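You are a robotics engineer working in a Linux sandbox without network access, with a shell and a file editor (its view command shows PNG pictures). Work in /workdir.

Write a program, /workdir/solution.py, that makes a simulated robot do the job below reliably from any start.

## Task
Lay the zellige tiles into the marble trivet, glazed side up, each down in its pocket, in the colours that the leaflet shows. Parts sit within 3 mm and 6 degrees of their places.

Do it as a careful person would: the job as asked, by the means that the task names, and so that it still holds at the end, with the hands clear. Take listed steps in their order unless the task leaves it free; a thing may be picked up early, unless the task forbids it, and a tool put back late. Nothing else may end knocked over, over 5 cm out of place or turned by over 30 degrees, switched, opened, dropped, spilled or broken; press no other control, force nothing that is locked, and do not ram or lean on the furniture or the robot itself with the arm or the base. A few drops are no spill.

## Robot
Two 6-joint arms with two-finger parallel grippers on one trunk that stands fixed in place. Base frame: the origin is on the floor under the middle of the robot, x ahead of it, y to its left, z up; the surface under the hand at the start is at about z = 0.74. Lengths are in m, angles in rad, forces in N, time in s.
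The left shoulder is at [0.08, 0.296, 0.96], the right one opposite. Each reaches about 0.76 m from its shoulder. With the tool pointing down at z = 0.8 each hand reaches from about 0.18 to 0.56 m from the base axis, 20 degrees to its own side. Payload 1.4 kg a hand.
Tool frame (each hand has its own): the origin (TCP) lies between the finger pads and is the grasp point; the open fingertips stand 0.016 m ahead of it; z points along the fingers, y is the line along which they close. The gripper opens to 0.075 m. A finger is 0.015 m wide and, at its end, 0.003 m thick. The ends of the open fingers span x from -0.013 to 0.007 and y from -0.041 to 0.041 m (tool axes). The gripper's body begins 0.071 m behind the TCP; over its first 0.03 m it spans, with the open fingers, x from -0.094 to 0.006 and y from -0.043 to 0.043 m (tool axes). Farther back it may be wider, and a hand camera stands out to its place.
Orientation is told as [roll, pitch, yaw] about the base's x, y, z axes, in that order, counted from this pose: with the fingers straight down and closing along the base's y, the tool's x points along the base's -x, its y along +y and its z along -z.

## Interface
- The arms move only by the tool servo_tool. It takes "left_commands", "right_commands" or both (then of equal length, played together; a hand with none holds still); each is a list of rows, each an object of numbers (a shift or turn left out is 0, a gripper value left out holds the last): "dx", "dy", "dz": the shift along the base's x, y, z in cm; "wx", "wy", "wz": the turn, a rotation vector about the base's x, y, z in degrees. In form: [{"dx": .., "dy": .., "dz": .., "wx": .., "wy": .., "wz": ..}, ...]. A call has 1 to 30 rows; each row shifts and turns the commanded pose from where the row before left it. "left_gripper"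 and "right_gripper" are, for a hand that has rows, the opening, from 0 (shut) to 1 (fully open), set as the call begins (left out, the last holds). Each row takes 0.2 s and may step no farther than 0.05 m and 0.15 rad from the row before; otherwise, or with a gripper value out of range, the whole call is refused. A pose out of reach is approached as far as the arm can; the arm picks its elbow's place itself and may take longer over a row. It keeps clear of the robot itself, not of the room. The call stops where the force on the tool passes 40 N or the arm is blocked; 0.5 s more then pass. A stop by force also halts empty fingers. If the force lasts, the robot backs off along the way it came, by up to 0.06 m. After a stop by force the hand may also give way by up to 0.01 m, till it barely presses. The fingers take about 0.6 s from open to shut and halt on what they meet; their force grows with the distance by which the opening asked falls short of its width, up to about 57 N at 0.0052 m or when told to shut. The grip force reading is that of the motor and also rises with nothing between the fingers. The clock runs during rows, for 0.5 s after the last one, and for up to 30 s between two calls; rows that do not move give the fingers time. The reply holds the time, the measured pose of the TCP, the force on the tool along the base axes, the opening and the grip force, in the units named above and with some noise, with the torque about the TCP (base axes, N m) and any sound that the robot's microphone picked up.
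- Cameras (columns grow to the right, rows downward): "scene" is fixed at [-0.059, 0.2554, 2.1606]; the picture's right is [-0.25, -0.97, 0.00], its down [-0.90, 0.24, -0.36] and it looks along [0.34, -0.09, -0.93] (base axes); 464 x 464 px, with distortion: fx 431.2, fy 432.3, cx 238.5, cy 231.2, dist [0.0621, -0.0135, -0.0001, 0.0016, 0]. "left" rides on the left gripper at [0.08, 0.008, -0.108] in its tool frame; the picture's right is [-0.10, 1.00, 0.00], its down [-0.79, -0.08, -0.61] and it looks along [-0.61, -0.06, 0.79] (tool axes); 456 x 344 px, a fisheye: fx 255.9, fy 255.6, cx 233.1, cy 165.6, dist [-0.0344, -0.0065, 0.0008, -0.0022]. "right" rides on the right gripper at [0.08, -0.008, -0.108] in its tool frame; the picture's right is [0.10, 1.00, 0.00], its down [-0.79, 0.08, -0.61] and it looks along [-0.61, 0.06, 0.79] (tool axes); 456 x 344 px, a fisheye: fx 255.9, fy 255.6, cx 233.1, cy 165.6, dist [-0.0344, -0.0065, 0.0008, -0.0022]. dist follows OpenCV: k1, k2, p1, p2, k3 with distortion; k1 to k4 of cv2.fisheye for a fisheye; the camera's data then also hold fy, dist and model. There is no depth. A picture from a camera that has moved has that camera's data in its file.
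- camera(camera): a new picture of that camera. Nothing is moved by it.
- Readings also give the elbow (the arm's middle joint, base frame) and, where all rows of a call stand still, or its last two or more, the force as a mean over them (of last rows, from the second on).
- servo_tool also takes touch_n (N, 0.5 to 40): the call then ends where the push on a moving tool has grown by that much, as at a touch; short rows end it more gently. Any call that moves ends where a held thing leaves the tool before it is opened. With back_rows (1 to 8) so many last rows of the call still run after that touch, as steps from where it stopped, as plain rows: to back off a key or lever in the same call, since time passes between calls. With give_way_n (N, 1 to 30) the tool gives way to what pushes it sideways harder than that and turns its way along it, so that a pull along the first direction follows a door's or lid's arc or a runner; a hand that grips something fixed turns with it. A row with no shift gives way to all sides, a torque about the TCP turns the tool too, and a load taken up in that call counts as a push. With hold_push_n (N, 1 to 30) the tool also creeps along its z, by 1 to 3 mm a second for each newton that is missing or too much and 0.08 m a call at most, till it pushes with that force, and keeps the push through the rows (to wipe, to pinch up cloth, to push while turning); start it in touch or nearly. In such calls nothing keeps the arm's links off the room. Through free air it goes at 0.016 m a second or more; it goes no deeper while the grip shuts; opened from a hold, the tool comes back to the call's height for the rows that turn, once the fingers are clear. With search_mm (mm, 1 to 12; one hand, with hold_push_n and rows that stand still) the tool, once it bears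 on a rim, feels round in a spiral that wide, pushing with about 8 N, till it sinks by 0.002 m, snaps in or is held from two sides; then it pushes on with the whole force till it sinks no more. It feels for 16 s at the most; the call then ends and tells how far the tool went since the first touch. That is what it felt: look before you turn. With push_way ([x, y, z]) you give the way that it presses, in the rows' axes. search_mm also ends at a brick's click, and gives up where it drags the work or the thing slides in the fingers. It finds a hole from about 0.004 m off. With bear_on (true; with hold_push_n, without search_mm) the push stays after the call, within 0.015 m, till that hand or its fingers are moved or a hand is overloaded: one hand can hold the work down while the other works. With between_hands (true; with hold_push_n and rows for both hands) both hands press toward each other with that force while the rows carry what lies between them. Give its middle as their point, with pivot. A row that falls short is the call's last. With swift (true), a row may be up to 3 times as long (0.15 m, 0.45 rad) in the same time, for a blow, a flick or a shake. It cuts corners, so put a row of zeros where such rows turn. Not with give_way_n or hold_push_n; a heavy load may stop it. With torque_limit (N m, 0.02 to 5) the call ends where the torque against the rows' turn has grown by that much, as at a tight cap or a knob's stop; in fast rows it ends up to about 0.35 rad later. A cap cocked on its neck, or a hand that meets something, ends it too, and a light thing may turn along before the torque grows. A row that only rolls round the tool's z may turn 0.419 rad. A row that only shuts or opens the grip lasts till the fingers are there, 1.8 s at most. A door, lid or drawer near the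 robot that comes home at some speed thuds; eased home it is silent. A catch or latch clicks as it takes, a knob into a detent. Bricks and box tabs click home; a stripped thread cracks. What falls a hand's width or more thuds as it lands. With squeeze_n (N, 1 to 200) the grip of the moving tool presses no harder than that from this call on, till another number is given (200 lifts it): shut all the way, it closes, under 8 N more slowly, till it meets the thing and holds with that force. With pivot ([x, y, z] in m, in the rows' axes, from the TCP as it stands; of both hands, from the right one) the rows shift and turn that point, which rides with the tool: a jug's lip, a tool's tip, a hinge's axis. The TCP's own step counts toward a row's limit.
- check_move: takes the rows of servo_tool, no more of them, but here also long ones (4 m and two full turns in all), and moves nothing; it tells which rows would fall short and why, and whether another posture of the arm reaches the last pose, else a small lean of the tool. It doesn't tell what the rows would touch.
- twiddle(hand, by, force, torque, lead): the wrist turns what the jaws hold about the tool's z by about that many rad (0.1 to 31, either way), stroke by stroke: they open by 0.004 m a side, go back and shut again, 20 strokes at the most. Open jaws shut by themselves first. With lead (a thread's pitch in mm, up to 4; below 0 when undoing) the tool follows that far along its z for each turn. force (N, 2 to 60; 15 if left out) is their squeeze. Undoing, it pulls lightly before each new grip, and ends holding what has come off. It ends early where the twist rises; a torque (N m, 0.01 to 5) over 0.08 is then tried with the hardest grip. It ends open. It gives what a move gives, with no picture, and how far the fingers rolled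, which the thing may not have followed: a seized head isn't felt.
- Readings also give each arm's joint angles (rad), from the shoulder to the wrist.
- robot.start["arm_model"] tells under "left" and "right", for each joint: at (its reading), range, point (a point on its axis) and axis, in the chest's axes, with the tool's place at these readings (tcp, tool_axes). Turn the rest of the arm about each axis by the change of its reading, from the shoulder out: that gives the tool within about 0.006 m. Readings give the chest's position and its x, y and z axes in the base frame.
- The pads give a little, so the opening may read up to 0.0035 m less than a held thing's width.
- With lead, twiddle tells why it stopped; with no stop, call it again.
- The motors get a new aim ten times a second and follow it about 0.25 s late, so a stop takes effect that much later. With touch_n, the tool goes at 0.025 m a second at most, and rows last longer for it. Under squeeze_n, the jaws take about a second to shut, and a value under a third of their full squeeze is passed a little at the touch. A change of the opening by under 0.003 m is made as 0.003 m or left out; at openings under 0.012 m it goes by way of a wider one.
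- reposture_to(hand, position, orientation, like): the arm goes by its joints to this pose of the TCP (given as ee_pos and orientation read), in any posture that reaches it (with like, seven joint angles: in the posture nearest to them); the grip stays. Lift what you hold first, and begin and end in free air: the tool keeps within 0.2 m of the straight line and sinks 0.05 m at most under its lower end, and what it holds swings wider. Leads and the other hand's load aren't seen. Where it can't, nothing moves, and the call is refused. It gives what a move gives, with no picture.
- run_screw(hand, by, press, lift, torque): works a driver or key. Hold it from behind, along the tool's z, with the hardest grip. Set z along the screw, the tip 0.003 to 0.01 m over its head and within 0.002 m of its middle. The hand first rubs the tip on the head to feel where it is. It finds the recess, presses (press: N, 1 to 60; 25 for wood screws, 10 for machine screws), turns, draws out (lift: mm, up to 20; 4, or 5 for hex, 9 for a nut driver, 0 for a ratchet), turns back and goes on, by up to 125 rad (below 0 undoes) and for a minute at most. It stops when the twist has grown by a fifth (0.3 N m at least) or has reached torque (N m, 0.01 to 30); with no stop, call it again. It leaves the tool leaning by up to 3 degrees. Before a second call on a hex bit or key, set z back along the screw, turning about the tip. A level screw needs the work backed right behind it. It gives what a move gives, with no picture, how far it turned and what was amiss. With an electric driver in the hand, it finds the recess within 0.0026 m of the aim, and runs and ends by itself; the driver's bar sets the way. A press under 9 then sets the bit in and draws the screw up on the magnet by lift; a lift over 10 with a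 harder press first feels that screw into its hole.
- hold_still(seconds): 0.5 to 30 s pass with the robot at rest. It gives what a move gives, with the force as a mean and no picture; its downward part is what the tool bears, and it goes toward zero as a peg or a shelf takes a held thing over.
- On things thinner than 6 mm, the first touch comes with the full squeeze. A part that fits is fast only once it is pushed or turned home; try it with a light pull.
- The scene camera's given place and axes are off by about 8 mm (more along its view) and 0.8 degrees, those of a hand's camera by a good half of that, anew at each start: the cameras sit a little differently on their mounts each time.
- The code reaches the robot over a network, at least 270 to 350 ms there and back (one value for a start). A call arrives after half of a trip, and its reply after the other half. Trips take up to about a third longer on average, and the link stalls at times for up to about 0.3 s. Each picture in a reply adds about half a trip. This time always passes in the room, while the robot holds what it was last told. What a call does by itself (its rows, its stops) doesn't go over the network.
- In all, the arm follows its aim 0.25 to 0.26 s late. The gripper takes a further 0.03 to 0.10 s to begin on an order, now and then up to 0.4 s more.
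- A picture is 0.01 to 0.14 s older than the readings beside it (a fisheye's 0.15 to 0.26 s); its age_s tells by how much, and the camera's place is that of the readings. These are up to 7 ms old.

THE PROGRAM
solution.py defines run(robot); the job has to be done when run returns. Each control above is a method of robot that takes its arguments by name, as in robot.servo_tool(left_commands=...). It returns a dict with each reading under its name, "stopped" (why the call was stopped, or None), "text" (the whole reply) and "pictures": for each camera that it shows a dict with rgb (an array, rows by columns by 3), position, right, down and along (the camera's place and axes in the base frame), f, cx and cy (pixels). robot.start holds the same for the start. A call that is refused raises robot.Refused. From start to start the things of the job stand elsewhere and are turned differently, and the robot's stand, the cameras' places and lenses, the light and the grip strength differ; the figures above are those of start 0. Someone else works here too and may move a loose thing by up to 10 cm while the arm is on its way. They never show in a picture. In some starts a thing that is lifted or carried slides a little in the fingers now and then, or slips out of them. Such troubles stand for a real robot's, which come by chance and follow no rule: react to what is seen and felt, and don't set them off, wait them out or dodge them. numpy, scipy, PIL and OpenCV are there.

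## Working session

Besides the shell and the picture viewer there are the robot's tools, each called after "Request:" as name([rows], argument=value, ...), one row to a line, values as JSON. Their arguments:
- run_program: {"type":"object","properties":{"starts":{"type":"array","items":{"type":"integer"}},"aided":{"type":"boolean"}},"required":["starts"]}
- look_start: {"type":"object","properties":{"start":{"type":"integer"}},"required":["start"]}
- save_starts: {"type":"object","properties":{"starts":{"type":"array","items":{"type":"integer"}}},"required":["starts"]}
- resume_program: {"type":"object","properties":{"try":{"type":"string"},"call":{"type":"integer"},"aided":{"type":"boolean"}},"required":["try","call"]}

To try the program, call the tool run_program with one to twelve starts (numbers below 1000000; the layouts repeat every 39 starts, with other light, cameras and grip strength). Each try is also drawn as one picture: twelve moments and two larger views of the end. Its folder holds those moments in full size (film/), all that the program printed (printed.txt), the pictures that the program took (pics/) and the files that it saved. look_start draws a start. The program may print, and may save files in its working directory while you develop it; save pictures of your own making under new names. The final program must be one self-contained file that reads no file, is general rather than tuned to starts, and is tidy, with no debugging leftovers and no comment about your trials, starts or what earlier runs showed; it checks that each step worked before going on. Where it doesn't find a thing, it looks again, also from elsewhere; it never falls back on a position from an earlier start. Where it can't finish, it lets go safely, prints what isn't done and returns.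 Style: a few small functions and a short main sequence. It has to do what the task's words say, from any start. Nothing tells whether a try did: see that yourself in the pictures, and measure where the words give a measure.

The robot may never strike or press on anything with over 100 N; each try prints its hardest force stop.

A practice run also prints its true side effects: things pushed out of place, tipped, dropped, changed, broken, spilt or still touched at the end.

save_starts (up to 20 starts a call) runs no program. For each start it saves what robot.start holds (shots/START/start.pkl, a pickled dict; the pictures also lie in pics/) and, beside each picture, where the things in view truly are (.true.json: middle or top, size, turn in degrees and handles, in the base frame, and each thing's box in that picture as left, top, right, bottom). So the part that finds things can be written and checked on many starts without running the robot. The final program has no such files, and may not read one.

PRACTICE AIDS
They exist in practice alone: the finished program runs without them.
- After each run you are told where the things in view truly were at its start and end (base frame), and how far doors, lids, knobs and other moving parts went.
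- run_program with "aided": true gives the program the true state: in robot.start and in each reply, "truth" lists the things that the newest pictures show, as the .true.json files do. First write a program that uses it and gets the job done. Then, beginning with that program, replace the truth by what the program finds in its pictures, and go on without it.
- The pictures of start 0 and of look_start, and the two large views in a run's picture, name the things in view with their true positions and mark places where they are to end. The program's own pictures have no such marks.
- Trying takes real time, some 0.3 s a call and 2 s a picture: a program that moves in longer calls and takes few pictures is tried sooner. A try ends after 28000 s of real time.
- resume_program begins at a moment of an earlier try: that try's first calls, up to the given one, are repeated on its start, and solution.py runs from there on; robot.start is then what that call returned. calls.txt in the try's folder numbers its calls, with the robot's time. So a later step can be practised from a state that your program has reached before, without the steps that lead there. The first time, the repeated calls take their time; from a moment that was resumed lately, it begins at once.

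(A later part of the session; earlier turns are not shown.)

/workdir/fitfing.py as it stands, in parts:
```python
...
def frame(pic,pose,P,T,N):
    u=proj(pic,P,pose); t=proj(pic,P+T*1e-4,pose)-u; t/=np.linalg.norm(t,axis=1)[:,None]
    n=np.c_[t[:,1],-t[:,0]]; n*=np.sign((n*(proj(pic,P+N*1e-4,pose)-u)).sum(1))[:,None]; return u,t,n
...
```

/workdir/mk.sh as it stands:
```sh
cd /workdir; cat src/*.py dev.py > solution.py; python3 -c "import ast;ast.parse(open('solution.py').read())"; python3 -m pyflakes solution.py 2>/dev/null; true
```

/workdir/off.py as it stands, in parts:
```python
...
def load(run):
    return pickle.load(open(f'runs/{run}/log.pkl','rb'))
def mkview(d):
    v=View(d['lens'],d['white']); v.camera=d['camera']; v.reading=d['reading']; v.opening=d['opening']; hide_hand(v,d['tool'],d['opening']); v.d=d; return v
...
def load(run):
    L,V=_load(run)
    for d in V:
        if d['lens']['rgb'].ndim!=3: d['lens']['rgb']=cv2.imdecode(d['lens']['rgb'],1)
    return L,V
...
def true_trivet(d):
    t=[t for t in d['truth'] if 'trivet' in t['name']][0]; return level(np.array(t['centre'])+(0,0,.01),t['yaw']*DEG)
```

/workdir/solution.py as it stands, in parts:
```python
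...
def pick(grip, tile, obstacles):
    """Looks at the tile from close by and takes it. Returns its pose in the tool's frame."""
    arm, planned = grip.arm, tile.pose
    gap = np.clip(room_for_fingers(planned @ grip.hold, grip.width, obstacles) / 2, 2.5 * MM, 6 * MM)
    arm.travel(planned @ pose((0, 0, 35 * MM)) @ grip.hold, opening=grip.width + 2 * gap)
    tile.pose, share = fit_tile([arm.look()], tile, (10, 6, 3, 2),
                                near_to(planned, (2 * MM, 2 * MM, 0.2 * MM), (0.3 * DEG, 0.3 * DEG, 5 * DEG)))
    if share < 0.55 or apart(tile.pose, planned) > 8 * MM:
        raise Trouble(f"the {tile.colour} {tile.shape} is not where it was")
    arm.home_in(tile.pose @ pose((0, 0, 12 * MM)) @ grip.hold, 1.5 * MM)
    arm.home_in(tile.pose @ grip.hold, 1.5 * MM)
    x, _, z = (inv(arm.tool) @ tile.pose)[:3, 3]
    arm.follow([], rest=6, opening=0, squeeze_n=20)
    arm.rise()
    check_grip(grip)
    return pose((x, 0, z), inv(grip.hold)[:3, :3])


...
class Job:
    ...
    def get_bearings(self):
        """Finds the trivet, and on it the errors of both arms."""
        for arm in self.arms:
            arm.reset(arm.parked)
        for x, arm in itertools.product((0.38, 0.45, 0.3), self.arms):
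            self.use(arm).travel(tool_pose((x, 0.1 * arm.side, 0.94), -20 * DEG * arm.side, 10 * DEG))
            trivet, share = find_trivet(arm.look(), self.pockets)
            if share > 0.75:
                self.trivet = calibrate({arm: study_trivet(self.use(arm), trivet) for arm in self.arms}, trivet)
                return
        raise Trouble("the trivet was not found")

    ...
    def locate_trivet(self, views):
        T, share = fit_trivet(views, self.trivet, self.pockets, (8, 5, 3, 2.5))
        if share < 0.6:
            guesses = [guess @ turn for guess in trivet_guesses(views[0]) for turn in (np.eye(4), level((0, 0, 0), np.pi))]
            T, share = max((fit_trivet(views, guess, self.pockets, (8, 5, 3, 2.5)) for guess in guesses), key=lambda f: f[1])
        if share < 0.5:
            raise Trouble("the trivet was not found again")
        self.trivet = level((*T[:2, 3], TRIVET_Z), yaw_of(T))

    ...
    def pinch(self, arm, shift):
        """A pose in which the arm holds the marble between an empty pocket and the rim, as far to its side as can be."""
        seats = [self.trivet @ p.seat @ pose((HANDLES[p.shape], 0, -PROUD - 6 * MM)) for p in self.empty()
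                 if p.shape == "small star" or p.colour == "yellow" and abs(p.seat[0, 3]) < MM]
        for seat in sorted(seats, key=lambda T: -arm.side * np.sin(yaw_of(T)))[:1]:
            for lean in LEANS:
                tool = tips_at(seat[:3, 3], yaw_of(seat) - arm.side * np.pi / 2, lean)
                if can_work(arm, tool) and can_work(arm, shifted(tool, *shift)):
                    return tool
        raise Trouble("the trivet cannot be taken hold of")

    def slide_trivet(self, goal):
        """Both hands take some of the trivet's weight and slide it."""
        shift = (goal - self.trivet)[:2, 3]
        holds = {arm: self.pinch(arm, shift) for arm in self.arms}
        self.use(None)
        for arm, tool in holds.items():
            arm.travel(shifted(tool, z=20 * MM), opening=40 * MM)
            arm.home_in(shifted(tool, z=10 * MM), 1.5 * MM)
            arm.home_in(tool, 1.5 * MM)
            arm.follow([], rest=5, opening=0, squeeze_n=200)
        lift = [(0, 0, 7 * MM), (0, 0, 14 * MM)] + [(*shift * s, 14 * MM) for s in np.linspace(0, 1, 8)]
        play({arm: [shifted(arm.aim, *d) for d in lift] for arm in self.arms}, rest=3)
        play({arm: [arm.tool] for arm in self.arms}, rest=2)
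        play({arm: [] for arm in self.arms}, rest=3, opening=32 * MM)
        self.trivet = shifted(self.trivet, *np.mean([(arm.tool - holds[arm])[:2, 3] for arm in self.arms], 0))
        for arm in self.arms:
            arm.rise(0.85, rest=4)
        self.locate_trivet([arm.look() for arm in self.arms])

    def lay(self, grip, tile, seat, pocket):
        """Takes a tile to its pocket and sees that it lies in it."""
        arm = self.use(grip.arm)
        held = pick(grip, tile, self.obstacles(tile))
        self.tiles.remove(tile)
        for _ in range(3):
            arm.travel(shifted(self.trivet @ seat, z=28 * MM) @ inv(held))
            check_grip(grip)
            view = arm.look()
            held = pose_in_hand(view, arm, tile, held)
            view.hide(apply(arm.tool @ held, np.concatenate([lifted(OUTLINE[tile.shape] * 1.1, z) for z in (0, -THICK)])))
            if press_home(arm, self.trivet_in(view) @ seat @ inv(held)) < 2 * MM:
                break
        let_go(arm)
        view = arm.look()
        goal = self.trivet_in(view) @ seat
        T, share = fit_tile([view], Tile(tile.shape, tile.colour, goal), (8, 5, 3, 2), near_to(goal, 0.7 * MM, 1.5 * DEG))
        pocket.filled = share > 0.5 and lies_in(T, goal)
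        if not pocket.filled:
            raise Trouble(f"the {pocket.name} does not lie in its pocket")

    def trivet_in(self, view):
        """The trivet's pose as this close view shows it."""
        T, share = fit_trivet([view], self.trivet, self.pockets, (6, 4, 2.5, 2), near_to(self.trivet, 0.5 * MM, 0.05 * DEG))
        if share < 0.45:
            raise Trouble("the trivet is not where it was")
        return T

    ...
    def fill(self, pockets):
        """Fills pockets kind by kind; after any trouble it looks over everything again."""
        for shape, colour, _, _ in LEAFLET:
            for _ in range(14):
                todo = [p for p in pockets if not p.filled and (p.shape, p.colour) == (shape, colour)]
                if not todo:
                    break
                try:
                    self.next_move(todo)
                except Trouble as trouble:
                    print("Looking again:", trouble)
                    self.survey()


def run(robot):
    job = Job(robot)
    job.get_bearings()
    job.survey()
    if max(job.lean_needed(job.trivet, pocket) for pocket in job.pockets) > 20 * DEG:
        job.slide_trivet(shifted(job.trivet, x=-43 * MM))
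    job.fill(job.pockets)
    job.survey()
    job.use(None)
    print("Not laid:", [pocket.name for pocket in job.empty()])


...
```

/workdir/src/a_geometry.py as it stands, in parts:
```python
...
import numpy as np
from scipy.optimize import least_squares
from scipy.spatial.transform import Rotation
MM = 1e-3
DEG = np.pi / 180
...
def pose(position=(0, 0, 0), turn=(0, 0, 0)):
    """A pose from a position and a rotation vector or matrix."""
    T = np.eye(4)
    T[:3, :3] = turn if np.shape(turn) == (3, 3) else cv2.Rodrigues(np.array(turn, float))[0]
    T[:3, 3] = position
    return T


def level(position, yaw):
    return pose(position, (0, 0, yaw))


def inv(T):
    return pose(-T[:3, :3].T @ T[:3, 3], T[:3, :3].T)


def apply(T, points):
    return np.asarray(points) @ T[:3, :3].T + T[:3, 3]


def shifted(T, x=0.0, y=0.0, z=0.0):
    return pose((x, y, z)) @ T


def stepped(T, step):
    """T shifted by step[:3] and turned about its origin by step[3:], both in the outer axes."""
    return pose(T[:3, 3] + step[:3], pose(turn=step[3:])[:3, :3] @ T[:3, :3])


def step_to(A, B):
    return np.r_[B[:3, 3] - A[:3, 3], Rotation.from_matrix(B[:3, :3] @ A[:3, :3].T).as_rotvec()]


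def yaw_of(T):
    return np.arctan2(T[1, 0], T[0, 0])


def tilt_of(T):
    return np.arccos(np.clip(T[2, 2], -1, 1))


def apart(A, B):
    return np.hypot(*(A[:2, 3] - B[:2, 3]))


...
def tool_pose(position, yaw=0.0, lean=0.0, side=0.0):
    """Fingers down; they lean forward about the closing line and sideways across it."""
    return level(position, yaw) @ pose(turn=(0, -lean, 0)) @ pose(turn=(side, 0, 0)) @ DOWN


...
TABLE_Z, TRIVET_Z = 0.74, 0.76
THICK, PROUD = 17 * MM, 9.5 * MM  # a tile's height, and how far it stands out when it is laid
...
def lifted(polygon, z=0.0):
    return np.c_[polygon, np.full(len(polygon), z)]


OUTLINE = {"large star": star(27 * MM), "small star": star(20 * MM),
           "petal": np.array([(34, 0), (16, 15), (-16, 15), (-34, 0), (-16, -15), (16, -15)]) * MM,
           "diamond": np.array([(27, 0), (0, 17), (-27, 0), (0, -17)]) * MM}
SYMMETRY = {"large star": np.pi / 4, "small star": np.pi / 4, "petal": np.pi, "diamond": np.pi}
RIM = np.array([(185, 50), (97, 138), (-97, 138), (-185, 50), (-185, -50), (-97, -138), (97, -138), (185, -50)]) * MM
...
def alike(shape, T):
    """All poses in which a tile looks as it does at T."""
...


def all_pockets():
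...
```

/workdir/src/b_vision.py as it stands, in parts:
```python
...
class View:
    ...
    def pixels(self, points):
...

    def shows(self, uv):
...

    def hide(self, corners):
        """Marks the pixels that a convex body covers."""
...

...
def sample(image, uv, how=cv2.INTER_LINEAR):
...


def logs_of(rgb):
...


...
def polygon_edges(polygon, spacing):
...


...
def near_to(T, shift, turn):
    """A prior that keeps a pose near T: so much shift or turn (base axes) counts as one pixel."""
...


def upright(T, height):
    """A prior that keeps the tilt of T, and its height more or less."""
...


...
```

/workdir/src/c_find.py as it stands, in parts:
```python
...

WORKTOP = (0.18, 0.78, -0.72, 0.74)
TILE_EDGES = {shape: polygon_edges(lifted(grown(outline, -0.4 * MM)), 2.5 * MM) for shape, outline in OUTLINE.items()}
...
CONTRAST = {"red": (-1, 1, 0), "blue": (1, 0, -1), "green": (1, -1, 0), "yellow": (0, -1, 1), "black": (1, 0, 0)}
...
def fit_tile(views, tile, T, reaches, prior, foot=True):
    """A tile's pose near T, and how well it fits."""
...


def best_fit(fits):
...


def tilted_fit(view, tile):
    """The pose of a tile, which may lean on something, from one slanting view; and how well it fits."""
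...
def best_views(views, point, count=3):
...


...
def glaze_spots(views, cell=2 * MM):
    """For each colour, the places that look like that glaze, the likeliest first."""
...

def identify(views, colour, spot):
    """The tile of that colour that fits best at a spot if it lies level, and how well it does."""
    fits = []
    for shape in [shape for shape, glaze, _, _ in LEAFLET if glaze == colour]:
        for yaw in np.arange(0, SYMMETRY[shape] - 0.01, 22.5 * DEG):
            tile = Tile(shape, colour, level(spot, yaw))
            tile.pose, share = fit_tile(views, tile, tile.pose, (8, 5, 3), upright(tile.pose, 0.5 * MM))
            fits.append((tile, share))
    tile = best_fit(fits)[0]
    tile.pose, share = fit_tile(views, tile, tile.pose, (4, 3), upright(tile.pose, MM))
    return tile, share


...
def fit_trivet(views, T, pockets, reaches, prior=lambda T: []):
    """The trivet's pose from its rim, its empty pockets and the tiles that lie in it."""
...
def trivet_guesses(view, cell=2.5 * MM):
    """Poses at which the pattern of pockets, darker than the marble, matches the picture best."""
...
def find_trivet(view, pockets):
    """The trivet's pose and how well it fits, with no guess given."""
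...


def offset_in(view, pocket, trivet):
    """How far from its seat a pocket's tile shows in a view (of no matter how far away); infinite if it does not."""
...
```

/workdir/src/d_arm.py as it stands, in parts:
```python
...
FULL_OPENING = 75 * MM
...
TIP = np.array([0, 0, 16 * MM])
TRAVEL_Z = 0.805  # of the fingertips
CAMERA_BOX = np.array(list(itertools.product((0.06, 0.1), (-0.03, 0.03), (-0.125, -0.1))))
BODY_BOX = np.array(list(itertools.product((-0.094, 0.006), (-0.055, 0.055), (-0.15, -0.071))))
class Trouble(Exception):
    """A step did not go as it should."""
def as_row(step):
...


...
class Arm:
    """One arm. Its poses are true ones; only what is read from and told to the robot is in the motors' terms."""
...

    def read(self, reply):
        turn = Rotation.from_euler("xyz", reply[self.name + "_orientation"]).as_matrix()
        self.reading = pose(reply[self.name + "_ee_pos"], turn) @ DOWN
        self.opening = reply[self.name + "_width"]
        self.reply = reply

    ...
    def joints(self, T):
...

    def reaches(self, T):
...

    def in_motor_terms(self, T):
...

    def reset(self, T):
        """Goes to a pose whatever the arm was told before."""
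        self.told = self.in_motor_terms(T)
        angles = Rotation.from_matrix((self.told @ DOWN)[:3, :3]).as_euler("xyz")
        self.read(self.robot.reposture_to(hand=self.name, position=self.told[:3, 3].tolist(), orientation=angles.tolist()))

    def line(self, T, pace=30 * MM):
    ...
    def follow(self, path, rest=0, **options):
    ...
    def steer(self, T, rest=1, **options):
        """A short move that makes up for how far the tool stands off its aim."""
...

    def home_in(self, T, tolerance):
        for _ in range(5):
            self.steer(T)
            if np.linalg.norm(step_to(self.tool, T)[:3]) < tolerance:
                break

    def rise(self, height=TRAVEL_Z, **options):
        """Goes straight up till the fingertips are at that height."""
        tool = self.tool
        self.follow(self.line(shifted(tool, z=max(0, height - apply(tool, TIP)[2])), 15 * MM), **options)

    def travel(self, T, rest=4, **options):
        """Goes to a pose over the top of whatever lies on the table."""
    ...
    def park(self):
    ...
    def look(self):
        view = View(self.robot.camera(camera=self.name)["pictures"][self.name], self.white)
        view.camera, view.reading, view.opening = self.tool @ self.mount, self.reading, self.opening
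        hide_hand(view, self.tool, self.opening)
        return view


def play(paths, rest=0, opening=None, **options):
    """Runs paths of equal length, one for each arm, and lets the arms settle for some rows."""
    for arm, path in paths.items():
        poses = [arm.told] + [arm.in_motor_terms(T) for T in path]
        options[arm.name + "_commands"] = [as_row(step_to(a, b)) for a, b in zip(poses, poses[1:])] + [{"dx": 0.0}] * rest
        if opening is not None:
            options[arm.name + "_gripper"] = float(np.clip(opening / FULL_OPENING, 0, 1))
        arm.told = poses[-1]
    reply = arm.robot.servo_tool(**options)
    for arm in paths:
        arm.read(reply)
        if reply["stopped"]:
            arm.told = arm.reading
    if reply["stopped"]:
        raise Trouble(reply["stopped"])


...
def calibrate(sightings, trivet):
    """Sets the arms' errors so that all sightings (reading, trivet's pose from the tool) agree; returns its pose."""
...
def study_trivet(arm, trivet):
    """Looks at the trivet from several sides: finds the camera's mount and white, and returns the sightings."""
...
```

```bash
cd /workdir && python3 - <<'E'
import re
p='src/c_find.py'; s=open(p).read()
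s=s.replace('''def identify(views, colour, spot):
    """The tile of that colour that fits best at a spot if it lies level, and how well it does."""''','''def stands_out(view, tile):
    """How much more the tile's place looks like its glaze than a ring around it does."""
    points, _, outward = np.moveaxis(TILE_EDGES[tile.shape], 1, 0)
    inside, ring = (view.pixels(apply(tile.pose, p)) for p in (np.r_[0.8 * points, 0.45 * points], points + 10 * MM * outward))
    if view.shows(inside).mean() < 0.7 or view.shows(ring).mean() < 0.5:
        return 0
    inside, ring = (logs_of(sample(view.rgb, uv))[view.shows(uv)] @ CONTRAST[tile.colour] for uv in (inside, ring))
    return np.median(ring) - np.percentile(inside, 75)


def identify(views, colour, spot):
    """The tile of that colour that fits best at a spot if it lies level, and how sure that is."""''')
s=s.replace('''    tile.pose, share = fit_tile(views, tile, tile.pose, (4, 3), upright(tile.pose, MM))
    return tile, share
''','''    tile.pose, share = fit_tile(views, tile, tile.pose, (4, 3), upright(tile.pose, MM))
    return tile, share * max((stands_out(view, tile) for view in views), default=0)
''')
s=s.replace("WORKTOP = (0.18, 0.78, -0.72, 0.74)","WORKTOP = (0.16, 0.78, -0.74, 0.76)")
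open(p,'w').write(s)
p='src/d_arm.py'; s=open(p).read()
s=s.replace('''        self.read(self.robot.reposture_to(hand=self.name, position=self.told[:3, 3].tolist(), orientation=angles.tolist()))
''','''        self.read(self.call("reposture_to", hand=self.name, position=self.told[:3, 3].tolist(), orientation=angles.tolist()))
''')
s=s.replace('''    def read(self, reply):
''','''    def call(self, control, **arguments):
        try:
            return getattr(self.robot, control)(**arguments)
        except self.robot.Refused as refusal:
            raise Trouble(f"{control} was refused: {refusal}") from refusal

    def read(self, reply):
''')
s=s.replace('''self.robot.camera(camera=self.name)["pictures"]''','''self.call("camera", camera=self.name)["pictures"]''')
s=s.replace('''    for arm, path in paths.items():
        poses = [arm.told] + [arm.in_motor_terms(T) for T in path]
        options[arm.name + "_commands"] = [as_row(step_to(a, b)) for a, b in zip(poses, poses[1:])] + [{"dx": 0.0}] * rest
        if opening is not None:
            options[arm.name + "_gripper"] = float(np.clip(opening / FULL_OPENING, 0, 1))
        arm.told = poses[-1]
    reply = arm.robot.servo_tool(**options)
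    for arm in paths:
        arm.read(reply)
        if reply["stopped"]:
            arm.told = arm.reading
''','''    ways = {arm: [arm.told] + [arm.in_motor_terms(T) for T in path] for arm, path in paths.items()}
    for arm, way in ways.items():
        options[arm.name + "_commands"] = [as_row(step_to(a, b)) for a, b in zip(way, way[1:])] + [{"dx": 0.0}] * rest
        if opening is not None:
            options[arm.name + "_gripper"] = float(np.clip(opening / FULL_OPENING, 0, 1))
    reply = arm.call("servo_tool", **options)
    for arm, way in ways.items():
        arm.read(reply)
        arm.told = arm.reading if reply["stopped"] else way[-1]
''')
s=s.replace('''    def home_in(self, T, tolerance):
        for _ in range(5):
            self.steer(T)
            if np.linalg.norm(step_to(self.tool, T)[:3]) < tolerance:
                break
''','''    def home_in(self, T, tolerance):
        """Steers the tool to a pose in free air."""
        for attempt in range(5):
            self.steer(T)
            miss = np.linalg.norm(step_to(self.tool, T)[:3])
            if miss < tolerance:
                break
            if attempt and miss > 6 * MM:
                raise Trouble(f"something is in the way of the {self.name} hand")
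''')
open(p,'w').write(s)
E
cat > src/e_plan.py <<'E'


# ---------------------------------------------------------------- choosing grips

# The ways to hold each shape: the hand's heading on the tile, the width between the fingers, and how awkward it is.
HOLDS = {"petal": [(0, 30 * MM, 0), (50.2 * DEG, 43.5 * MM, 6), (-50.2 * DEG, 43.5 * MM, 6)],
         "diamond": [(32.2 * DEG, 28.8 * MM, 0), (-32.2 * DEG, 28.8 * MM, 0)],
         "large star": [(22.5 * DEG, 49.5 * MM, 0)], "small star": [(22.5 * DEG, 37 * MM, 0)]}
LEANS = np.array([0, 10, 20, 27, 34, 40, 45]) * DEG
BITE = 8 * MM  # how far the fingers reach down a tile's sides


def tips_at(position, yaw, lean):
    """The tool pose that brings the lowest corners of the fingers down to a point."""
    return level(position, yaw) @ tool_pose(np.array([7, 0, 7]) * MM * np.sin(lean), 0, lean) @ pose(-TIP)


def can_work(arm, tool):
    """Whether the arm reaches a pose and the space above it, with its hand clear of the table and the robot."""
    hand = apply(tool, np.r_[CAMERA_BOX, BODY_BOX])
    return (tool[1, 3] * arm.side > -0.16 and hand[:, 0].min() > 0.14 and hand[:, 2].min() > 0.774
            and arm.reaches(tool) and arm.reaches(shifted(tool, z=0.05)))


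def clears_leaflet(tool):
    """The leaflet stands right behind the rearmost tiles and leans back."""
    x, _, z = apply(tool, BODY_BOX).T
    return tool[0, 3] < 0.46 or (x - tool[0, 3] < 0.75 * (z - TABLE_Z) + 10 * MM).all()


def top_points(shape, T):
    return apply(T, np.concatenate([TILE_EDGES[shape][:, 0], 0.6 * TILE_EDGES[shape][::2, 0]]))


def first(row):
    return row[0]


class Grip:
    """One way for one arm to hold a tile."""

    def __init__(self, arm, heading, width, cost, lean):
        self.arm, self.width, self.lean = arm, width, lean
        self.hold = tips_at((0, 0, -BITE), heading, lean)  # the tool in the tile's frame
        self.cost = cost + (abs(lean - 8 * DEG) / (20 * DEG)) ** 3

    def room(self, T, obstacles):
        """The least gap between any of these points and the backs of the fingers, shut on a tile at T."""
        x, y, z = apply(inv(T @ self.hold), obstacles).T
        up = TIP[2] - z
        beside = (up > -2 * MM) & (x < 10 * MM) & (x > -9 * MM - 0.8 * up)
        return np.min(abs(y[beside]) - self.width / 2 - 2.6 * MM - 0.14 * up[beside], initial=1)

    def works(self, T, obstacles):
        return can_work(self.arm, T @ self.hold) and clears_leaflet(T @ self.hold) and self.room(T, obstacles) > 3 * MM

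    def strain(self, T):
        """How near the arm comes to the ends of its reach and of its wrist's turns."""
        angles = self.arm.joints(T @ self.hold)[0]
        return 2 * max(0, 0.8 - angles[2]) + 0.1 * angles[5] ** 2 + 0.3 * angles[4] ** 2


def options(grips, shape, T, obstacles):
    """For each grip that works on a tile at T: its strain there, and the tile's pose that goes with it."""
    found = {grip: [(grip.strain(P), P) for P in alike(shape, T) if grip.works(P, obstacles)] for grip in grips}
    return {grip: min(rows, key=first) for grip, rows in found.items() if rows}


def cheapest(takes, puts):
    """Of the grips that work at both ends of a move, the best: cost, grip, and the tile's poses before and after."""
    moves = [(grip.cost + takes[grip][0] + puts[grip][0], grip, takes[grip][1], puts[grip][1]) for grip in takes if grip in puts]
    return min(moves, key=first, default=(99, None, None, None))


def slanting_view(arms, point):
    """An arm, and a pose from which its camera sees a point from close by at a slant."""
    for turn, lean, arm in itertools.product((0, 30, -30, 60, -60, 90, -90), (38, 25), sorted(arms, key=lambda a: -a.side * point[1])):
        tool = tips_at((0, 0, TRAVEL_Z), 0, lean * DEG)
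        x, _, z = (tool @ arm.mount)[:3, 3]
        heading = np.arctan2(point[1] - 0.3 * arm.side, point[0] - 0.06) + turn * DEG
        tool = level((*point[:2], 0), heading) @ shifted(tool, x=-x - (z - point[2]) * np.tan(55 * DEG))
        if can_work(arm, tool):
            return arm, tool
    raise Trouble("a tile lies out of reach")
E
cat > src/f_job.py <<'E'


# ---------------------------------------------------------------- handling one tile

def study(arm, tool, tile):
    """Finds out from a slanting view how exactly the tile lies."""
    arm.travel(tool, opening=FULL_OPENING)
    T, share = tilted_fit(arm.look(), tile)
    if share < 0.6 or apart(T, tile.pose) > 20 * MM:
        raise Trouble(f"the {tile.colour} {tile.shape} is not where it seemed to be")
    tile.pose, tile.studied = T, True


def pick(grip, tile, obstacles):
    """Looks at the tile once more and takes it. Returns its pose in the tool's frame."""
    arm, planned = grip.arm, tile.pose
    gap = np.clip(grip.room(planned, obstacles) / 2, 2.5 * MM, 6 * MM)
    arm.travel(planned @ pose((0, 0, 35 * MM)) @ grip.hold, opening=grip.width + 2 * gap)
    tile.pose, share = fit_tile([arm.look()], tile, planned, (10, 6, 3, 2),
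                                near_to(planned, (5 * MM, 5 * MM, 0.3 * MM), (0.2 * DEG, 0.2 * DEG, 10 * DEG)))
    if share < 0.55 or apart(tile.pose, planned) > 10 * MM:
        raise Trouble(f"the {tile.colour} {tile.shape} is not where it was")
    arm.home_in(tile.pose @ pose((0, 0, 13 * MM)) @ grip.hold, 1.5 * MM)
    arm.home_in(tile.pose @ grip.hold, 1.5 * MM)
    x, _, z = (inv(arm.tool) @ tile.pose)[:3, 3]
    arm.follow([], rest=6, opening=0, squeeze_n=20)
    return pose((x, 0, z), inv(grip.hold)[:3, :3])


def holds_tile(grip):
    return abs(grip.arm.opening + 0.7 * MM - grip.width) < 3 * MM


def carry(grip, tile, held, goal):
    """Brings the held tile over a goal. Returns a view from there, and the tile's pose in the tool's frame."""
    arm = grip.arm
    arm.travel(shifted(goal, z=28 * MM) @ inv(held))
    if not holds_tile(grip):
        raise Trouble(f"the {arm.name} hand does not hold its tile")
    view, tool = arm.look(), arm.tool

    def between_fingers(T):
        return step_to(held, inv(tool) @ T) / (0.6 * MM, 0.2 * MM, 0.6 * MM, 0.2 * DEG, 0.5 * DEG, 0.2 * DEG)

    T, share = fit_tile([view], tile, tool @ held, (8, 5, 3, 2), between_fingers)
    T = T if share > 0.5 else tool @ held
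    view.hide(apply(T, np.concatenate([lifted(1.1 * OUTLINE[tile.shape], z) for z in (0, -THICK)])))
    return view, inv(tool) @ T


def press_home(arm, tool):
    """Lowers the held tile to where it is laid and presses lightly. Returns whether it went down."""
    arm.steer(shifted(tool, z=16 * MM))
    arm.home_in(shifted(tool, z=11 * MM), 0.8 * MM)
    arm.follow(arm.line(shifted(arm.aim, z=-16 * MM), 3 * MM), rest=2)
    if arm.tool[2, 3] > tool[2, 3] + 3.5 * MM:
        turns = np.arange(1, 21) * np.pi / 5
        circles = np.minimum(turns, 6) * MM * np.array([np.cos(turns), np.sin(turns)])
        arm.follow([shifted(arm.aim, x, y) for x, y in circles.T] + [arm.aim], rest=2)
    return arm.tool[2, 3] < tool[2, 3] + 3.5 * MM


def let_go(arm):
    arm.follow(arm.line(shifted(arm.tool, z=-MM)))
    arm.follow([], rest=3, opening=arm.opening + 7 * MM)
    arm.rise(rest=3)


# ---------------------------------------------------------------- the job

SURVEY = [(0.27, 0.46, 0.94, -10), (0.42, 0.46, 0.90, 0), (0.55, 0.46, 0.89, 18),
          (0.55, 0.14, 0.89, 18), (0.42, 0.14, 0.90, 0), (0.27, 0.14, 0.94, -10)]
HANDLES = {"small star": 23 * MM, "diamond": 28 * MM}  # from a pocket's middle to that of the marble outside it
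NOTHING = np.zeros((1, 3))


def outside(trivet, point):
    """How far a point lies outside the rim of the trivet."""
    return -cv2.pointPolygonTest(np.float32(RIM), apply(inv(trivet), point)[:2].tolist(), True)


class Job:
    def __init__(self, robot):
        self.arms = [Arm(robot, "left"), Arm(robot, "right")]
        self.grips = {shape: [Grip(arm, *hold, lean) for arm in self.arms for hold in holds for lean in LEANS]
                      for shape, holds in HOLDS.items()}
        self.pockets, self.tiles, self.doubted = all_pockets(), [], []
        self.trivet = self.trivet_at_first = self.carried = None
        self.troubles = 0

    def use(self, arm):
        for other in self.arms:
            if other is not arm:
                other.park()
        return arm

    def empty(self, kind=None):
        return [pocket for pocket in self.pockets if not pocket.filled and kind in (None, pocket.kind)]

    def laid_points(self):
        return np.concatenate([NOTHING] + [top_points(p.shape, self.trivet @ p.seat) for p in self.pockets if p.filled])

    def obstacles(self, but=None):
        rim = apply(self.trivet, polygon_edges(lifted(RIM), 4 * MM)[:, 0])
        return np.concatenate([rim, self.laid_points()] + [top_points(t.shape, t.pose) for t in self.tiles if t is not but])

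    def takes(self, tile):
        return options(self.grips[tile.shape], tile.shape, tile.pose, self.obstacles(tile))

    def puts(self, pocket):
        return options(self.grips[pocket.shape], pocket.shape, self.trivet @ pocket.seat, self.laid_points())

    # ------------------------------------------------------------ looking

    def get_bearings(self):
        """Finds the trivet, and on it the errors of both arms."""
        for arm in self.arms:
            arm.reset(arm.parked)
        for x, arm in itertools.product((0.38, 0.45, 0.3), self.arms):
            self.use(arm).travel(tool_pose((x, 0.1 * arm.side, 0.94), -20 * DEG * arm.side, 10 * DEG))
            trivet, share = find_trivet(arm.look(), self.pockets)
            if share > 0.75:
                self.trivet = calibrate({arm: study_trivet(self.use(arm), trivet) for arm in self.arms}, trivet)
                self.trivet_at_first = self.trivet
                return
        raise Trouble("the trivet was not found")

    def survey(self):
        """Looks over the whole worktop, after each trouble from other places, for the trivet and the tiles."""
        views, aside = [], (0, 0.035, -0.035)[self.troubles % 3]
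        for arm in self.arms:
            for x, y, z, lean in SURVEY:
                self.use(arm).travel(tool_pose((x, y * arm.side + aside, z), 0, lean * DEG), rest=5, opening=14 * MM)
                views.append(arm.look())
        self.locate_trivet(best_views(views, self.trivet[:3, 3]))
        self.check_laid(views)
        self.find_tiles(views)

    def locate_trivet(self, views):
        T, share = fit_trivet(views, self.trivet, self.pockets, (8, 5, 3, 2.5))
        if share < 0.5:
            guesses = [guess @ level((0, 0, 0), turn) for guess in trivet_guesses(views[0]) for turn in (0, np.pi)]
            T, share = best_fit(fit_trivet(views, guess, self.pockets, (8, 5, 3, 2.5)) for guess in guesses)
        if share < 0.45:
            raise Trouble("the trivet was not found again")
        self.trivet = level((*T[:2, 3], TRIVET_Z), yaw_of(T))

    def trivet_in(self, view):
        """The trivet's pose as one view shows it, which leaves out the errors of that arm."""
        T, share = fit_trivet([view], self.trivet, self.pockets, (6, 4, 2.5, 2), near_to(self.trivet, 0.5 * MM, 0.05 * DEG))
        if share < 0.45:
            raise Trouble("the trivet is not where it was")
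        return T

    def check_laid(self, views):
        seen = {view: self.trivet_in(view) for view in best_views(views, self.trivet[:3, 3], 4)}
        for pocket in self.pockets:
            pocket.filled = pocket.filled and min(offset_in(view, pocket, T) for view, T in seen.items()) < 2.5 * MM

    def find_tiles(self, views):
        """Takes as loose tiles the likeliest finds of each kind, as many as there are empty pockets."""
        finds = []
        for colour, spots in glaze_spots(views).items():
            laid = [self.trivet @ p.seat for p in self.pockets if p.filled and p.colour == colour]
            for spot in [s for s in spots if s[0] < 0.72 and all(apart(pose(s), T) > 20 * MM for T in laid)][:24]:
                tile, sure = identify(best_views(views, spot), colour, spot)
                doubts = sum(t.colour == colour and apart(t.pose, tile.pose) < 20 * MM for t in self.doubted)
                finds.append((sure * 0.6 ** (doubts + (colour == "black" and outside(self.trivet, spot) < 0)), tile))
        self.tiles = []
        for sure, tile in sorted(finds, key=first, reverse=True):
            wanted = len(self.empty(tile.kind)) > sum(t.kind == tile.kind for t in self.tiles)
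            if wanted and sure > 0.1 and all(apart(tile.pose, t.pose) > 25 * MM for t in self.tiles):
                self.tiles.append(tile)

    def study(self, tile):
        """Looks closely at a tile that seemed loose; it may turn out to be laid."""
        arm, tool = slanting_view(self.arms, tile.pose[:3, 3])
        self.doubted.append(tile)
        study(self.use(arm), tool, tile)
        self.doubted.pop()
        for pocket in self.empty(tile.kind):
            miss = inv(self.trivet @ pocket.seat) @ tile.pose
            if np.hypot(*miss[:2, 3]) < 6 * MM and miss[2, 3] < 3.5 * MM and tilt_of(miss) < 5 * DEG:
                pocket.filled = True
                self.tiles.remove(tile)

    # ------------------------------------------------------------ moving tiles

    def take(self, grip, tile, T):
        tile.pose = T
        held = pick(grip, tile, self.obstacles(tile))
        self.carried = grip, tile, held
        self.tiles.remove(tile)

    def lay(self, seat, pocket):
        """Lays the carried tile into a pocket and sees that it lies in it."""
        grip, tile, held = self.carried
        local = inv(self.trivet) @ seat
        for _ in range(3):
            view, held = carry(grip, tile, held, seat)
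            if press_home(grip.arm, self.trivet_in(view) @ local @ inv(held)):
                break
        else:
            raise Trouble(f"the {pocket.name} does not go down into its pocket")
        self.carried = None
        let_go(grip.arm)
        view = grip.arm.look()
        pocket.filled = offset_in(view, pocket, self.trivet_in(view)) < 2.5 * MM
        if not pocket.filled:
            raise Trouble(f"the {pocket.name} does not lie in its pocket")

    def set_down(self, spot):
        """Leaves the carried tile level on the table."""
        grip, tile, held = self.carried
        _, held = carry(grip, tile, held, spot)
        grip.arm.steer(shifted(spot, z=8 * MM) @ inv(held))
        grip.arm.steer(shifted(spot, z=-3 * MM) @ inv(held))
        T = grip.arm.tool @ held
        tile.pose, self.carried = level((*T[:2, 3], spot[2, 3]), yaw_of(T)), None
        self.tiles.append(tile)
        let_go(grip.arm)

    def free_spots(self, tile):
        """Poses on the table before the trivet at which a tile would lie well clear of everything."""
        obstacles, middle = self.obstacles(tile), self.trivet[1, 3]
        for x, y in itertools.product((0.31, 0.27, 0.23), np.arange(-0.32, 0.4, 0.08)):
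            if abs(y - middle) < 0.4 and np.hypot(*(obstacles[:, :2] - (x, y)).T).min() > 60 * MM and outside(self.trivet, (x, y, 0)) > 0:
                yield from (level((x, y, TABLE_Z + THICK), yaw) for yaw in np.arange(0, SYMMETRY[tile.shape] - 0.01, 22.5 * DEG))

    def detour(self, tile, takes):
        """The best move of a tile to a free spot, from where it can then be laid."""
        puts = [self.puts(pocket) for pocket in self.empty(tile.kind)]
        grips, moves = set(takes).union(*puts), []
        for spot in self.free_spots(tile):
            there = options(grips, tile.shape, spot, NOTHING)
            cost, grip, start, end = cheapest(takes, there)
            if grip:
                moves.append((cost + min(cheapest(there, put)[0] for put in puts), grip, start, end))
        if not moves:
            raise Trouble(f"the {tile.colour} {tile.shape} cannot be moved")
        return min(moves, key=first)

    def set_aside(self, tile):
        _, grip, start, end = self.detour(tile, self.takes(tile))
        self.use(grip.arm)
        self.take(grip, tile, start)
        self.set_down(end)

    def advance(self, kind):
        """Takes one step toward filling the pockets of a kind."""
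        strays = [tile for tile in self.tiles if outside(self.trivet, tile.pose[:3, 3]) < 0]
        tiles = strays or [tile for tile in self.tiles if tile.kind == kind]
        unknown = [tile for tile in tiles if not tile.studied]
        if not tiles:
            raise Trouble(f"no loose {kind[1]} {kind[0]} was found")
        if unknown:
            return self.study(max(unknown, key=lambda tile: tile.pose[1, 3]))
        if strays:
            return self.set_aside(strays[0])
        pockets = self.empty(kind)
        puts = [self.puts(pocket) for pocket in pockets]
        moves = [[cheapest(takes, put) for put in puts] for takes in map(self.takes, tiles)]
        pairs = zip(*linear_sum_assignment([[move[0] for move in row] for row in moves]))
        i, k = min(pairs, key=lambda pair: moves[pair[0]][pair[1]][0])
        _, grip, start, seat = moves[i][k]
        if not grip:
            return self.set_aside(tiles[i])
        self.use(grip.arm)
        self.take(grip, tiles[i], start)
        self.lay(seat, pockets[k])

    # ------------------------------------------------------------ bringing the trivet within reach

    def lean_needed(self, trivet):
        """The most that a hand has to lean for any of the farthest pockets."""
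        far = sorted(self.empty(), key=lambda p: -(trivet @ p.seat)[0, 3])[:4]
        return max(min((grip.lean for grip in options([g for g in self.grips[p.shape] if g.cost < 9], p.shape, trivet @ p.seat, NOTHING)),
                       default=np.pi) for p in far)

    def pinch(self, arm, motion):
        """A pose in which the arm holds the marble between an empty pocket and the rim, as far to its side as can be."""
        seats = [self.trivet @ p.seat @ pose((HANDLES[p.shape], 0, -PROUD - 6 * MM)) for p in self.empty()
                 if p.shape == "small star" or p.colour == "yellow" and abs(p.seat[0, 3]) < MM]
        seat = max(seats, key=lambda T: arm.side * np.sin(yaw_of(T)))
        for lean in LEANS:
            tool = tips_at(seat[:3, 3], yaw_of(seat) - arm.side * np.pi / 2, lean)
            if can_work(arm, tool) and can_work(arm, motion @ tool):
                return tool
        raise Trouble("the trivet cannot be taken hold of")

    def slide_trivet(self, goal):
        """Both hands take some of the trivet's weight and slide it."""
        start, step = self.trivet, step_to(self.trivet, goal)
        holds = {arm: self.pinch(arm, goal @ inv(start)) for arm in self.arms}
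        self.use(None)
        for arm, tool in holds.items():
            arm.travel(shifted(tool, z=20 * MM), opening=40 * MM)
            arm.home_in(shifted(tool, z=10 * MM), 1.5 * MM)
            arm.home_in(tool, 1.5 * MM)
            arm.follow([], rest=5, opening=0, squeeze_n=200)
        way = [pose((0, 0, 7 * MM))] + [shifted(stepped(start, s * step), z=14 * MM) @ inv(start) for s in np.linspace(0, 1, 10)]
        play({arm: [motion @ arm.aim for motion in way] for arm in self.arms}, rest=3)
        play({arm: arm.line(arm.tool, 1)[-1:] for arm in self.arms}, rest=2)
        play({arm: [] for arm in self.arms}, rest=3, opening=32 * MM)
        left, right = (arm.tool @ inv(holds[arm]) @ start for arm in self.arms)
        self.trivet = stepped(left, step_to(left, right) / 2)
        for arm in self.arms:
            arm.rise(0.85, rest=4)
        self.locate_trivet([arm.look() for arm in self.arms])

    def bring_within_reach(self):
        """Slides the trivet a little nearer if its far pockets are out of reach."""
        if self.lean_needed(self.trivet) <= 34 * DEG:
            return
        goals = [(self.lean_needed(goal) + 0.2 * abs(turn), goal) for turn in np.array([0, 11, -11, 22, -22]) * DEG
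                 for goal in [stepped(self.trivet_at_first, np.array([-43 * MM, 0, 0, 0, 0, turn]))]
                 if not turn or all(outside(goal, tile.pose[:3, 3]) > 60 * MM for tile in self.tiles)]
        goal = min(goals, key=first)[1]
        for _ in range(3):
            if np.abs(step_to(self.trivet, goal) / ([6 * MM] * 3 + [3 * DEG] * 3)).max() < 1:
                break
            self.slide_trivet(goal)

    # ------------------------------------------------------------ the whole

    def recover(self):
        """Puts down what is still held, and brings both hands up and clear."""
        if self.carried and holds_tile(self.carried[0]):
            grip, tile, _ = self.carried
            self.set_down(self.detour(tile, {grip: (0, None)})[3])
        self.carried = None
        for arm in self.arms:
            if apply(arm.tool, TIP)[2] < TRAVEL_Z - 15 * MM:
                let_go(arm)
        for arm in self.arms:
            arm.rise(0.85, rest=2)
            arm.reset(arm.tool)

    def work(self):
        """Lays what is still to be laid, and checks the whole afterwards."""
        if self.troubles:
            self.recover()
        if self.trivet is None:
            self.get_bearings()
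        self.survey()
        if len(self.empty()) == len(self.pockets):
            self.bring_within_reach()
        while self.empty():
            for _ in range(len(self.pockets) * 4):
                if self.empty():
                    self.advance(self.empty()[0].kind)
            self.survey()


def run(robot):
    job = Job(robot)
    while job.troubles < 14:
        try:
            job.work()
            break
        except Trouble as trouble:
            print("Looking again:", trouble)
            job.troubles += 1
    job.use(None)
    print("Not laid:", ", ".join(pocket.name for pocket in job.empty()) or "nothing")
E
sed -i 's/from scipy.optimize import least_squares/from scipy.optimize import least_squares, linear_sum_assignment/' src/a_geometry.py
cat > dev.py <<'E'


# ================= development hooks
import pickle, time, traceback, sys
np.set_printoptions(precision=1, suppress=True, linewidth=200)
U = np.array([1e3] * 3 + [1 / DEG] * 3)
LOG, VIEWS, STATE = [], [], {'calls': 0, 'troubles': 0, 'truth': None, 't': 0}
MAX_TROUBLES = 5
_out = open('trace.txt', 'w')
def say(*a): print(*a, file=_out, flush=True)
def wrapfn(owner, name, after=None, before=None):
    f = owner[name] if isinstance(owner, dict) else getattr(owner, name)
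    def g(*a, **k):
        c = before(*a, **k) if before else None
        r = f(*a, **k)
        if after: after(r, c, *a, **k)
        return r
    owner.__setitem__(name, g) if isinstance(owner, dict) else setattr(owner, name, g)
def _look(v, c, arm):
    v.index = len(VIEWS); v.truth = STATE['truth']
    lens = dict(v.lens); lens['rgb'] = cv2.imencode('.png', np.asarray(v.lens['rgb']))[1]
    VIEWS.append(dict(lens=lens, camera=v.camera, tool=arm.tool, opening=arm.opening, white=arm.white, side=arm.side, reading=arm.reading,
                      truth=STATE['truth'], t=STATE['t'], call=STATE['calls'], who=sys._getframe(2).f_code.co_name))
wrapfn(Arm, 'look', _look)
def P(T): return f"{T[:3,3]*1e3} y{yaw_of(T)/DEG:.0f} t{tilt_of(T)/DEG:.0f}"
def vs_truth(view, shape, T):
    c = apply(T, (0, 0, -.0085)); ts = [t for t in view.truth or [] if shape in t['name'] and np.linalg.norm(c - t['centre']) < .03]
    return f" err{(c - ts[0]['centre'])*1e3} tilt {tilt_of(T)/DEG:.0f}/{ts[0]['tilt']}" if ts else ''
def _fit(r, c, views, tile, T, reaches, prior, foot=True):
    who = sys._getframe(2).f_code.co_name
    if who in ('pick', 'carry') or who == 'offset_in' and sys._getframe(3).f_code.co_name == 'lay':
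        LOG.append(dict(kind=who, view=views[0].index, shape=tile.shape, colour=tile.colour, guess=T, T=r[0], share=r[1]))
        say(f'    {who} v{views[0].index} {r[1]:.2f}', step_to(T, r[0]) * U, vs_truth(views[0], tile.shape, r[0]))
wrapfn(globals(), 'fit_tile', _fit)
def _tf(r, c, view, tile):
    LOG.append(dict(kind='study', view=view.index, shape=tile.shape, colour=tile.colour, guess=tile.pose, T=r[0], share=r[1]))
    say(f'  study v{view.index} {tile.colour} {tile.shape} {r[1]:.2f} {P(r[0])}', vs_truth(view, tile.shape, r[0]))
wrapfn(globals(), 'tilted_fit', _tf)
def _ft(r, c, views, T, pockets, *a, **k):
    if sys._getframe(2).f_code.co_name in ('trivet_in', 'locate_trivet'):
        LOG.append(dict(kind='trivet', views=[v.index for v in views], guess=T, T=r[0], share=r[1], filled=[p.filled for p in pockets]))
        say(f'    trivet {r[1]:.2f}', step_to(T, r[0]) * U)
wrapfn(globals(), 'fit_trivet', _ft)
def _ph(r, c, arm, tool): say('    press', r, step_to(tool, arm.tool) * U, 'F', np.array(arm.reply[arm.name + '_contact_force']), f'w{arm.opening*1e3:.1f}', 'WIGGLED' * (STATE['rows'] > 15))
wrapfn(globals(), 'press_home', _ph)
wrapfn(Job, 'take', lambda r, c, job, grip, tile, T: say(f'    width {grip.arm.opening*1e3:.1f}'),
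       lambda job, grip, tile, T: say(f"t={STATE['t']:.0f} call {STATE['calls']} {grip.arm.name} lean {grip.lean/DEG:.0f} w{grip.width*1e3:.0f} {tile.colour} {tile.shape} {P(T)}"))
wrapfn(Job, 'lay', None, lambda job, seat, pocket: say('    ->', pocket.name, P(seat)))
wrapfn(Job, 'set_down', None, lambda job, spot: say('    -> table', P(spot)))
def _sv(r, c, job):
    LOG.append(dict(kind='survey', views=list(range(c, len(VIEWS))), trivet=job.trivet, filled=[p.filled for p in job.pockets], tiles=[vars(t).copy() for t in job.tiles]))
    say('survey: loose', len(job.tiles), 'laid', 19 - len(job.empty()), 'trivet', P(job.trivet), 'call', STATE['calls'], f'v{c}')
    for t in job.tiles: say('      ', *t.kind[::-1], P(t.pose))
wrapfn(Job, 'survey', _sv, lambda job, *a, **k: len(VIEWS))
wrapfn(Job, 'slide_trivet', lambda r, c, job, goal: say('slid', P(c), '->', P(job.trivet), 'goal', P(goal)), lambda job, goal: job.trivet)
wrapfn(Job, 'get_bearings', lambda r, c, job: say('bearings', P(job.trivet), [np.r_[a.errors[:6] / DEG, a.errors[6:9] * 1e3, a.errors[9:] / DEG] for a in job.arms]))
_T = Trouble.__init__
def _ti(self, *a):
    _T(self, *a); say('!! TROUBLE', *a, 'call', STATE['calls']); STATE['troubles'] += 1
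    if STATE['troubles'] > MAX_TROUBLES: raise RuntimeError('too many troubles')
Trouble.__init__ = _ti
class Counted:
    def __init__(s, r): s._r = r; s.start = r.start; s.Refused = r.Refused
    def __getattr__(s, n):
        f = getattr(s._r, n)
        def g(**k):
            STATE['calls'] += 1; r = f(**k)
            STATE['rows'] = len(k.get('left_commands', k.get('right_commands', [])))
            if n == 'camera': STATE['truth'] = r.get('truth')
            STATE['t'] = r.get('time', STATE['t'])
            return r
        return g
_run = run
def run(robot):
    try: _run(Counted(robot))
    except Exception: say(traceback.format_exc()); print(traceback.format_exc()[-200:])
    finally: pickle.dump((LOG, VIEWS), open('log.pkl', 'wb'))
E
sh mk.sh
cat > plan1.py <<'E'
from off import *
import time
S=pickle.load(open('surv.pkl','rb'))
class R: 
    start=pickle.load(open('shots/0/start.pkl','rb')); Refused=Exception
for run,ds in S.items():
    job=Job(R); vs=[mkview(d) for d in ds]; job.trivet=job.trivet_at_first=true_trivet(ds[0]); t=time.time()
    job.locate_trivet(best_views(vs,job.trivet[:3,3])); job.check_laid(vs); job.find_tiles(vs); t1=time.time()
    log=[]
    def slide(goal): job.trivet=goal; log.append(f'SLIDE{yaw_of(inv(job.trivet_at_first)@goal)/DEG:.0f}')
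    job.slide_trivet=slide; job.use=lambda a:a
    def st(tile): slanting_view(job.arms,tile.pose[:3,3]); tile.studied=True
    job.study=st
    def take(g,tile,T): job.carried=g,tile; job.tiles.remove(tile); log.append(f'{g.arm.name[0]}{g.lean/DEG:.0f}'+'s'*(abs(g.width-.0435)<1e-4))
    job.take=take
    def lay(seat,p): p.filled=True
    def sd(spot): job.carried[1].pose=spot; job.tiles.append(job.carried[1]); log[-1]+=f'>({spot[0,3]:.2f},{spot[1,3]:.2f})'
    job.lay=lay; job.set_down=sd; n=len(job.tiles)
    job.bring_within_reach()
    try:
        for _ in range(70):
            if job.empty(): job.advance(job.empty()[0].kind)
    except Trouble as e: log.append(str(e))
    print(run,n,f'{t1-t:.0f}s {time.time()-t1:.0f}s',*log,len(job.empty()),flush=True)
E
python3 plan1.py
```

```text
016_start28 19 4s 1s l27 r10 l10 r20 l40 l10 r10 r20 l34 l10 l20 r10 r27 l10 r10 r20 l34 r10 r34 0
017_start0 19 4s 1s l10 l10 l20 r20 r40s l10 r27 l34 r27s l10 r20 l27 r27 l10 l10 r20 r10>(0.27,0.00) l27 l20 r20 0
017_start11 19 4s 1s l20 l10 r10 l27 r34 r10 r10 l10 l27 r10 l10 r20 l34 l10 r10 l20 r34 r10 r10>(0.31,0.00) l10 0
017_start14 19 4s 2s l34>(0.27,0.00) l20 l10 r10 l27 r34 r10 l10 r10 l27 r10 l10 r20 l34 l10 r10 l20 r34 r10 r10>(0.31,0.00) l10 0
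017_start21 19 4s 17s SLIDE22 l20 l10 r27 l34 l27s l0 l34 r34s r34s l10 r20 l34 l40 l10 r20 l27 r10>(0.23,0.00) l40 r10 r10>(0.27,-0.08) r10>(0.27,-0.08) r10>(0.27,-0.08) r10>(0.27,-0.08) r10>(0.27,-0.08) r10>(0.27,-0.08) r10>(0.27,-0.08) r10>(0.27,-0.08) r10>(0.27,-0.08) r10>(0.27,-0.08) r10>(0.27,-0.08) r10>(0.27,-0.08) r10>(0.27,-0.08) r10>(0.27,-0.08) r10>(0.27,-0.08) r10>(0.27,-0.08) r10>(0.27,-0.08) r10>(0.27,-0.08) r10>(0.27,-0.08) r10>(0.27,-0.08) r10>(0.27,-0.08) r10>(0.27,-0.08) r10>(0.27,-0.08) r10>(0.27,-0.08) r10>(0.27,-0.08) r10>(0.27,-0.08) r10>(0.27,-0.08) r10>(0.27,-0.08) r10>(0.27,-0.08) r10>(0.27,-0.08) r10>(0.27,-0.08) r10>(0.27,-0.08) 1
017_start30 19 4s 1s l27 r20 r10 l20 l34 l20 r20s r27s l27s l10 r10 l20 r20 l10 r10 r27 l34 r10 r34 0
017_start31 19 5s 1s l27 r10 l20 r27 l40 r10 l20 r27 l34 l10 r10 l20 r34 l10 r10 r27 l40 r10 r27 0
017_start37 18 4s 0s l20 r10 l10 l27 r34 r10 l10 r20 l27 r10 l10 r20 no loose yellow diamond was found 7
017_start38 19 4s 1s l10 l10 l20 r20 r40s l10 r27 l34 r27s l10 r20 l27 r27 l10 l10 r20 r10>(0.27,0.00) l27 l20 r20 0
```

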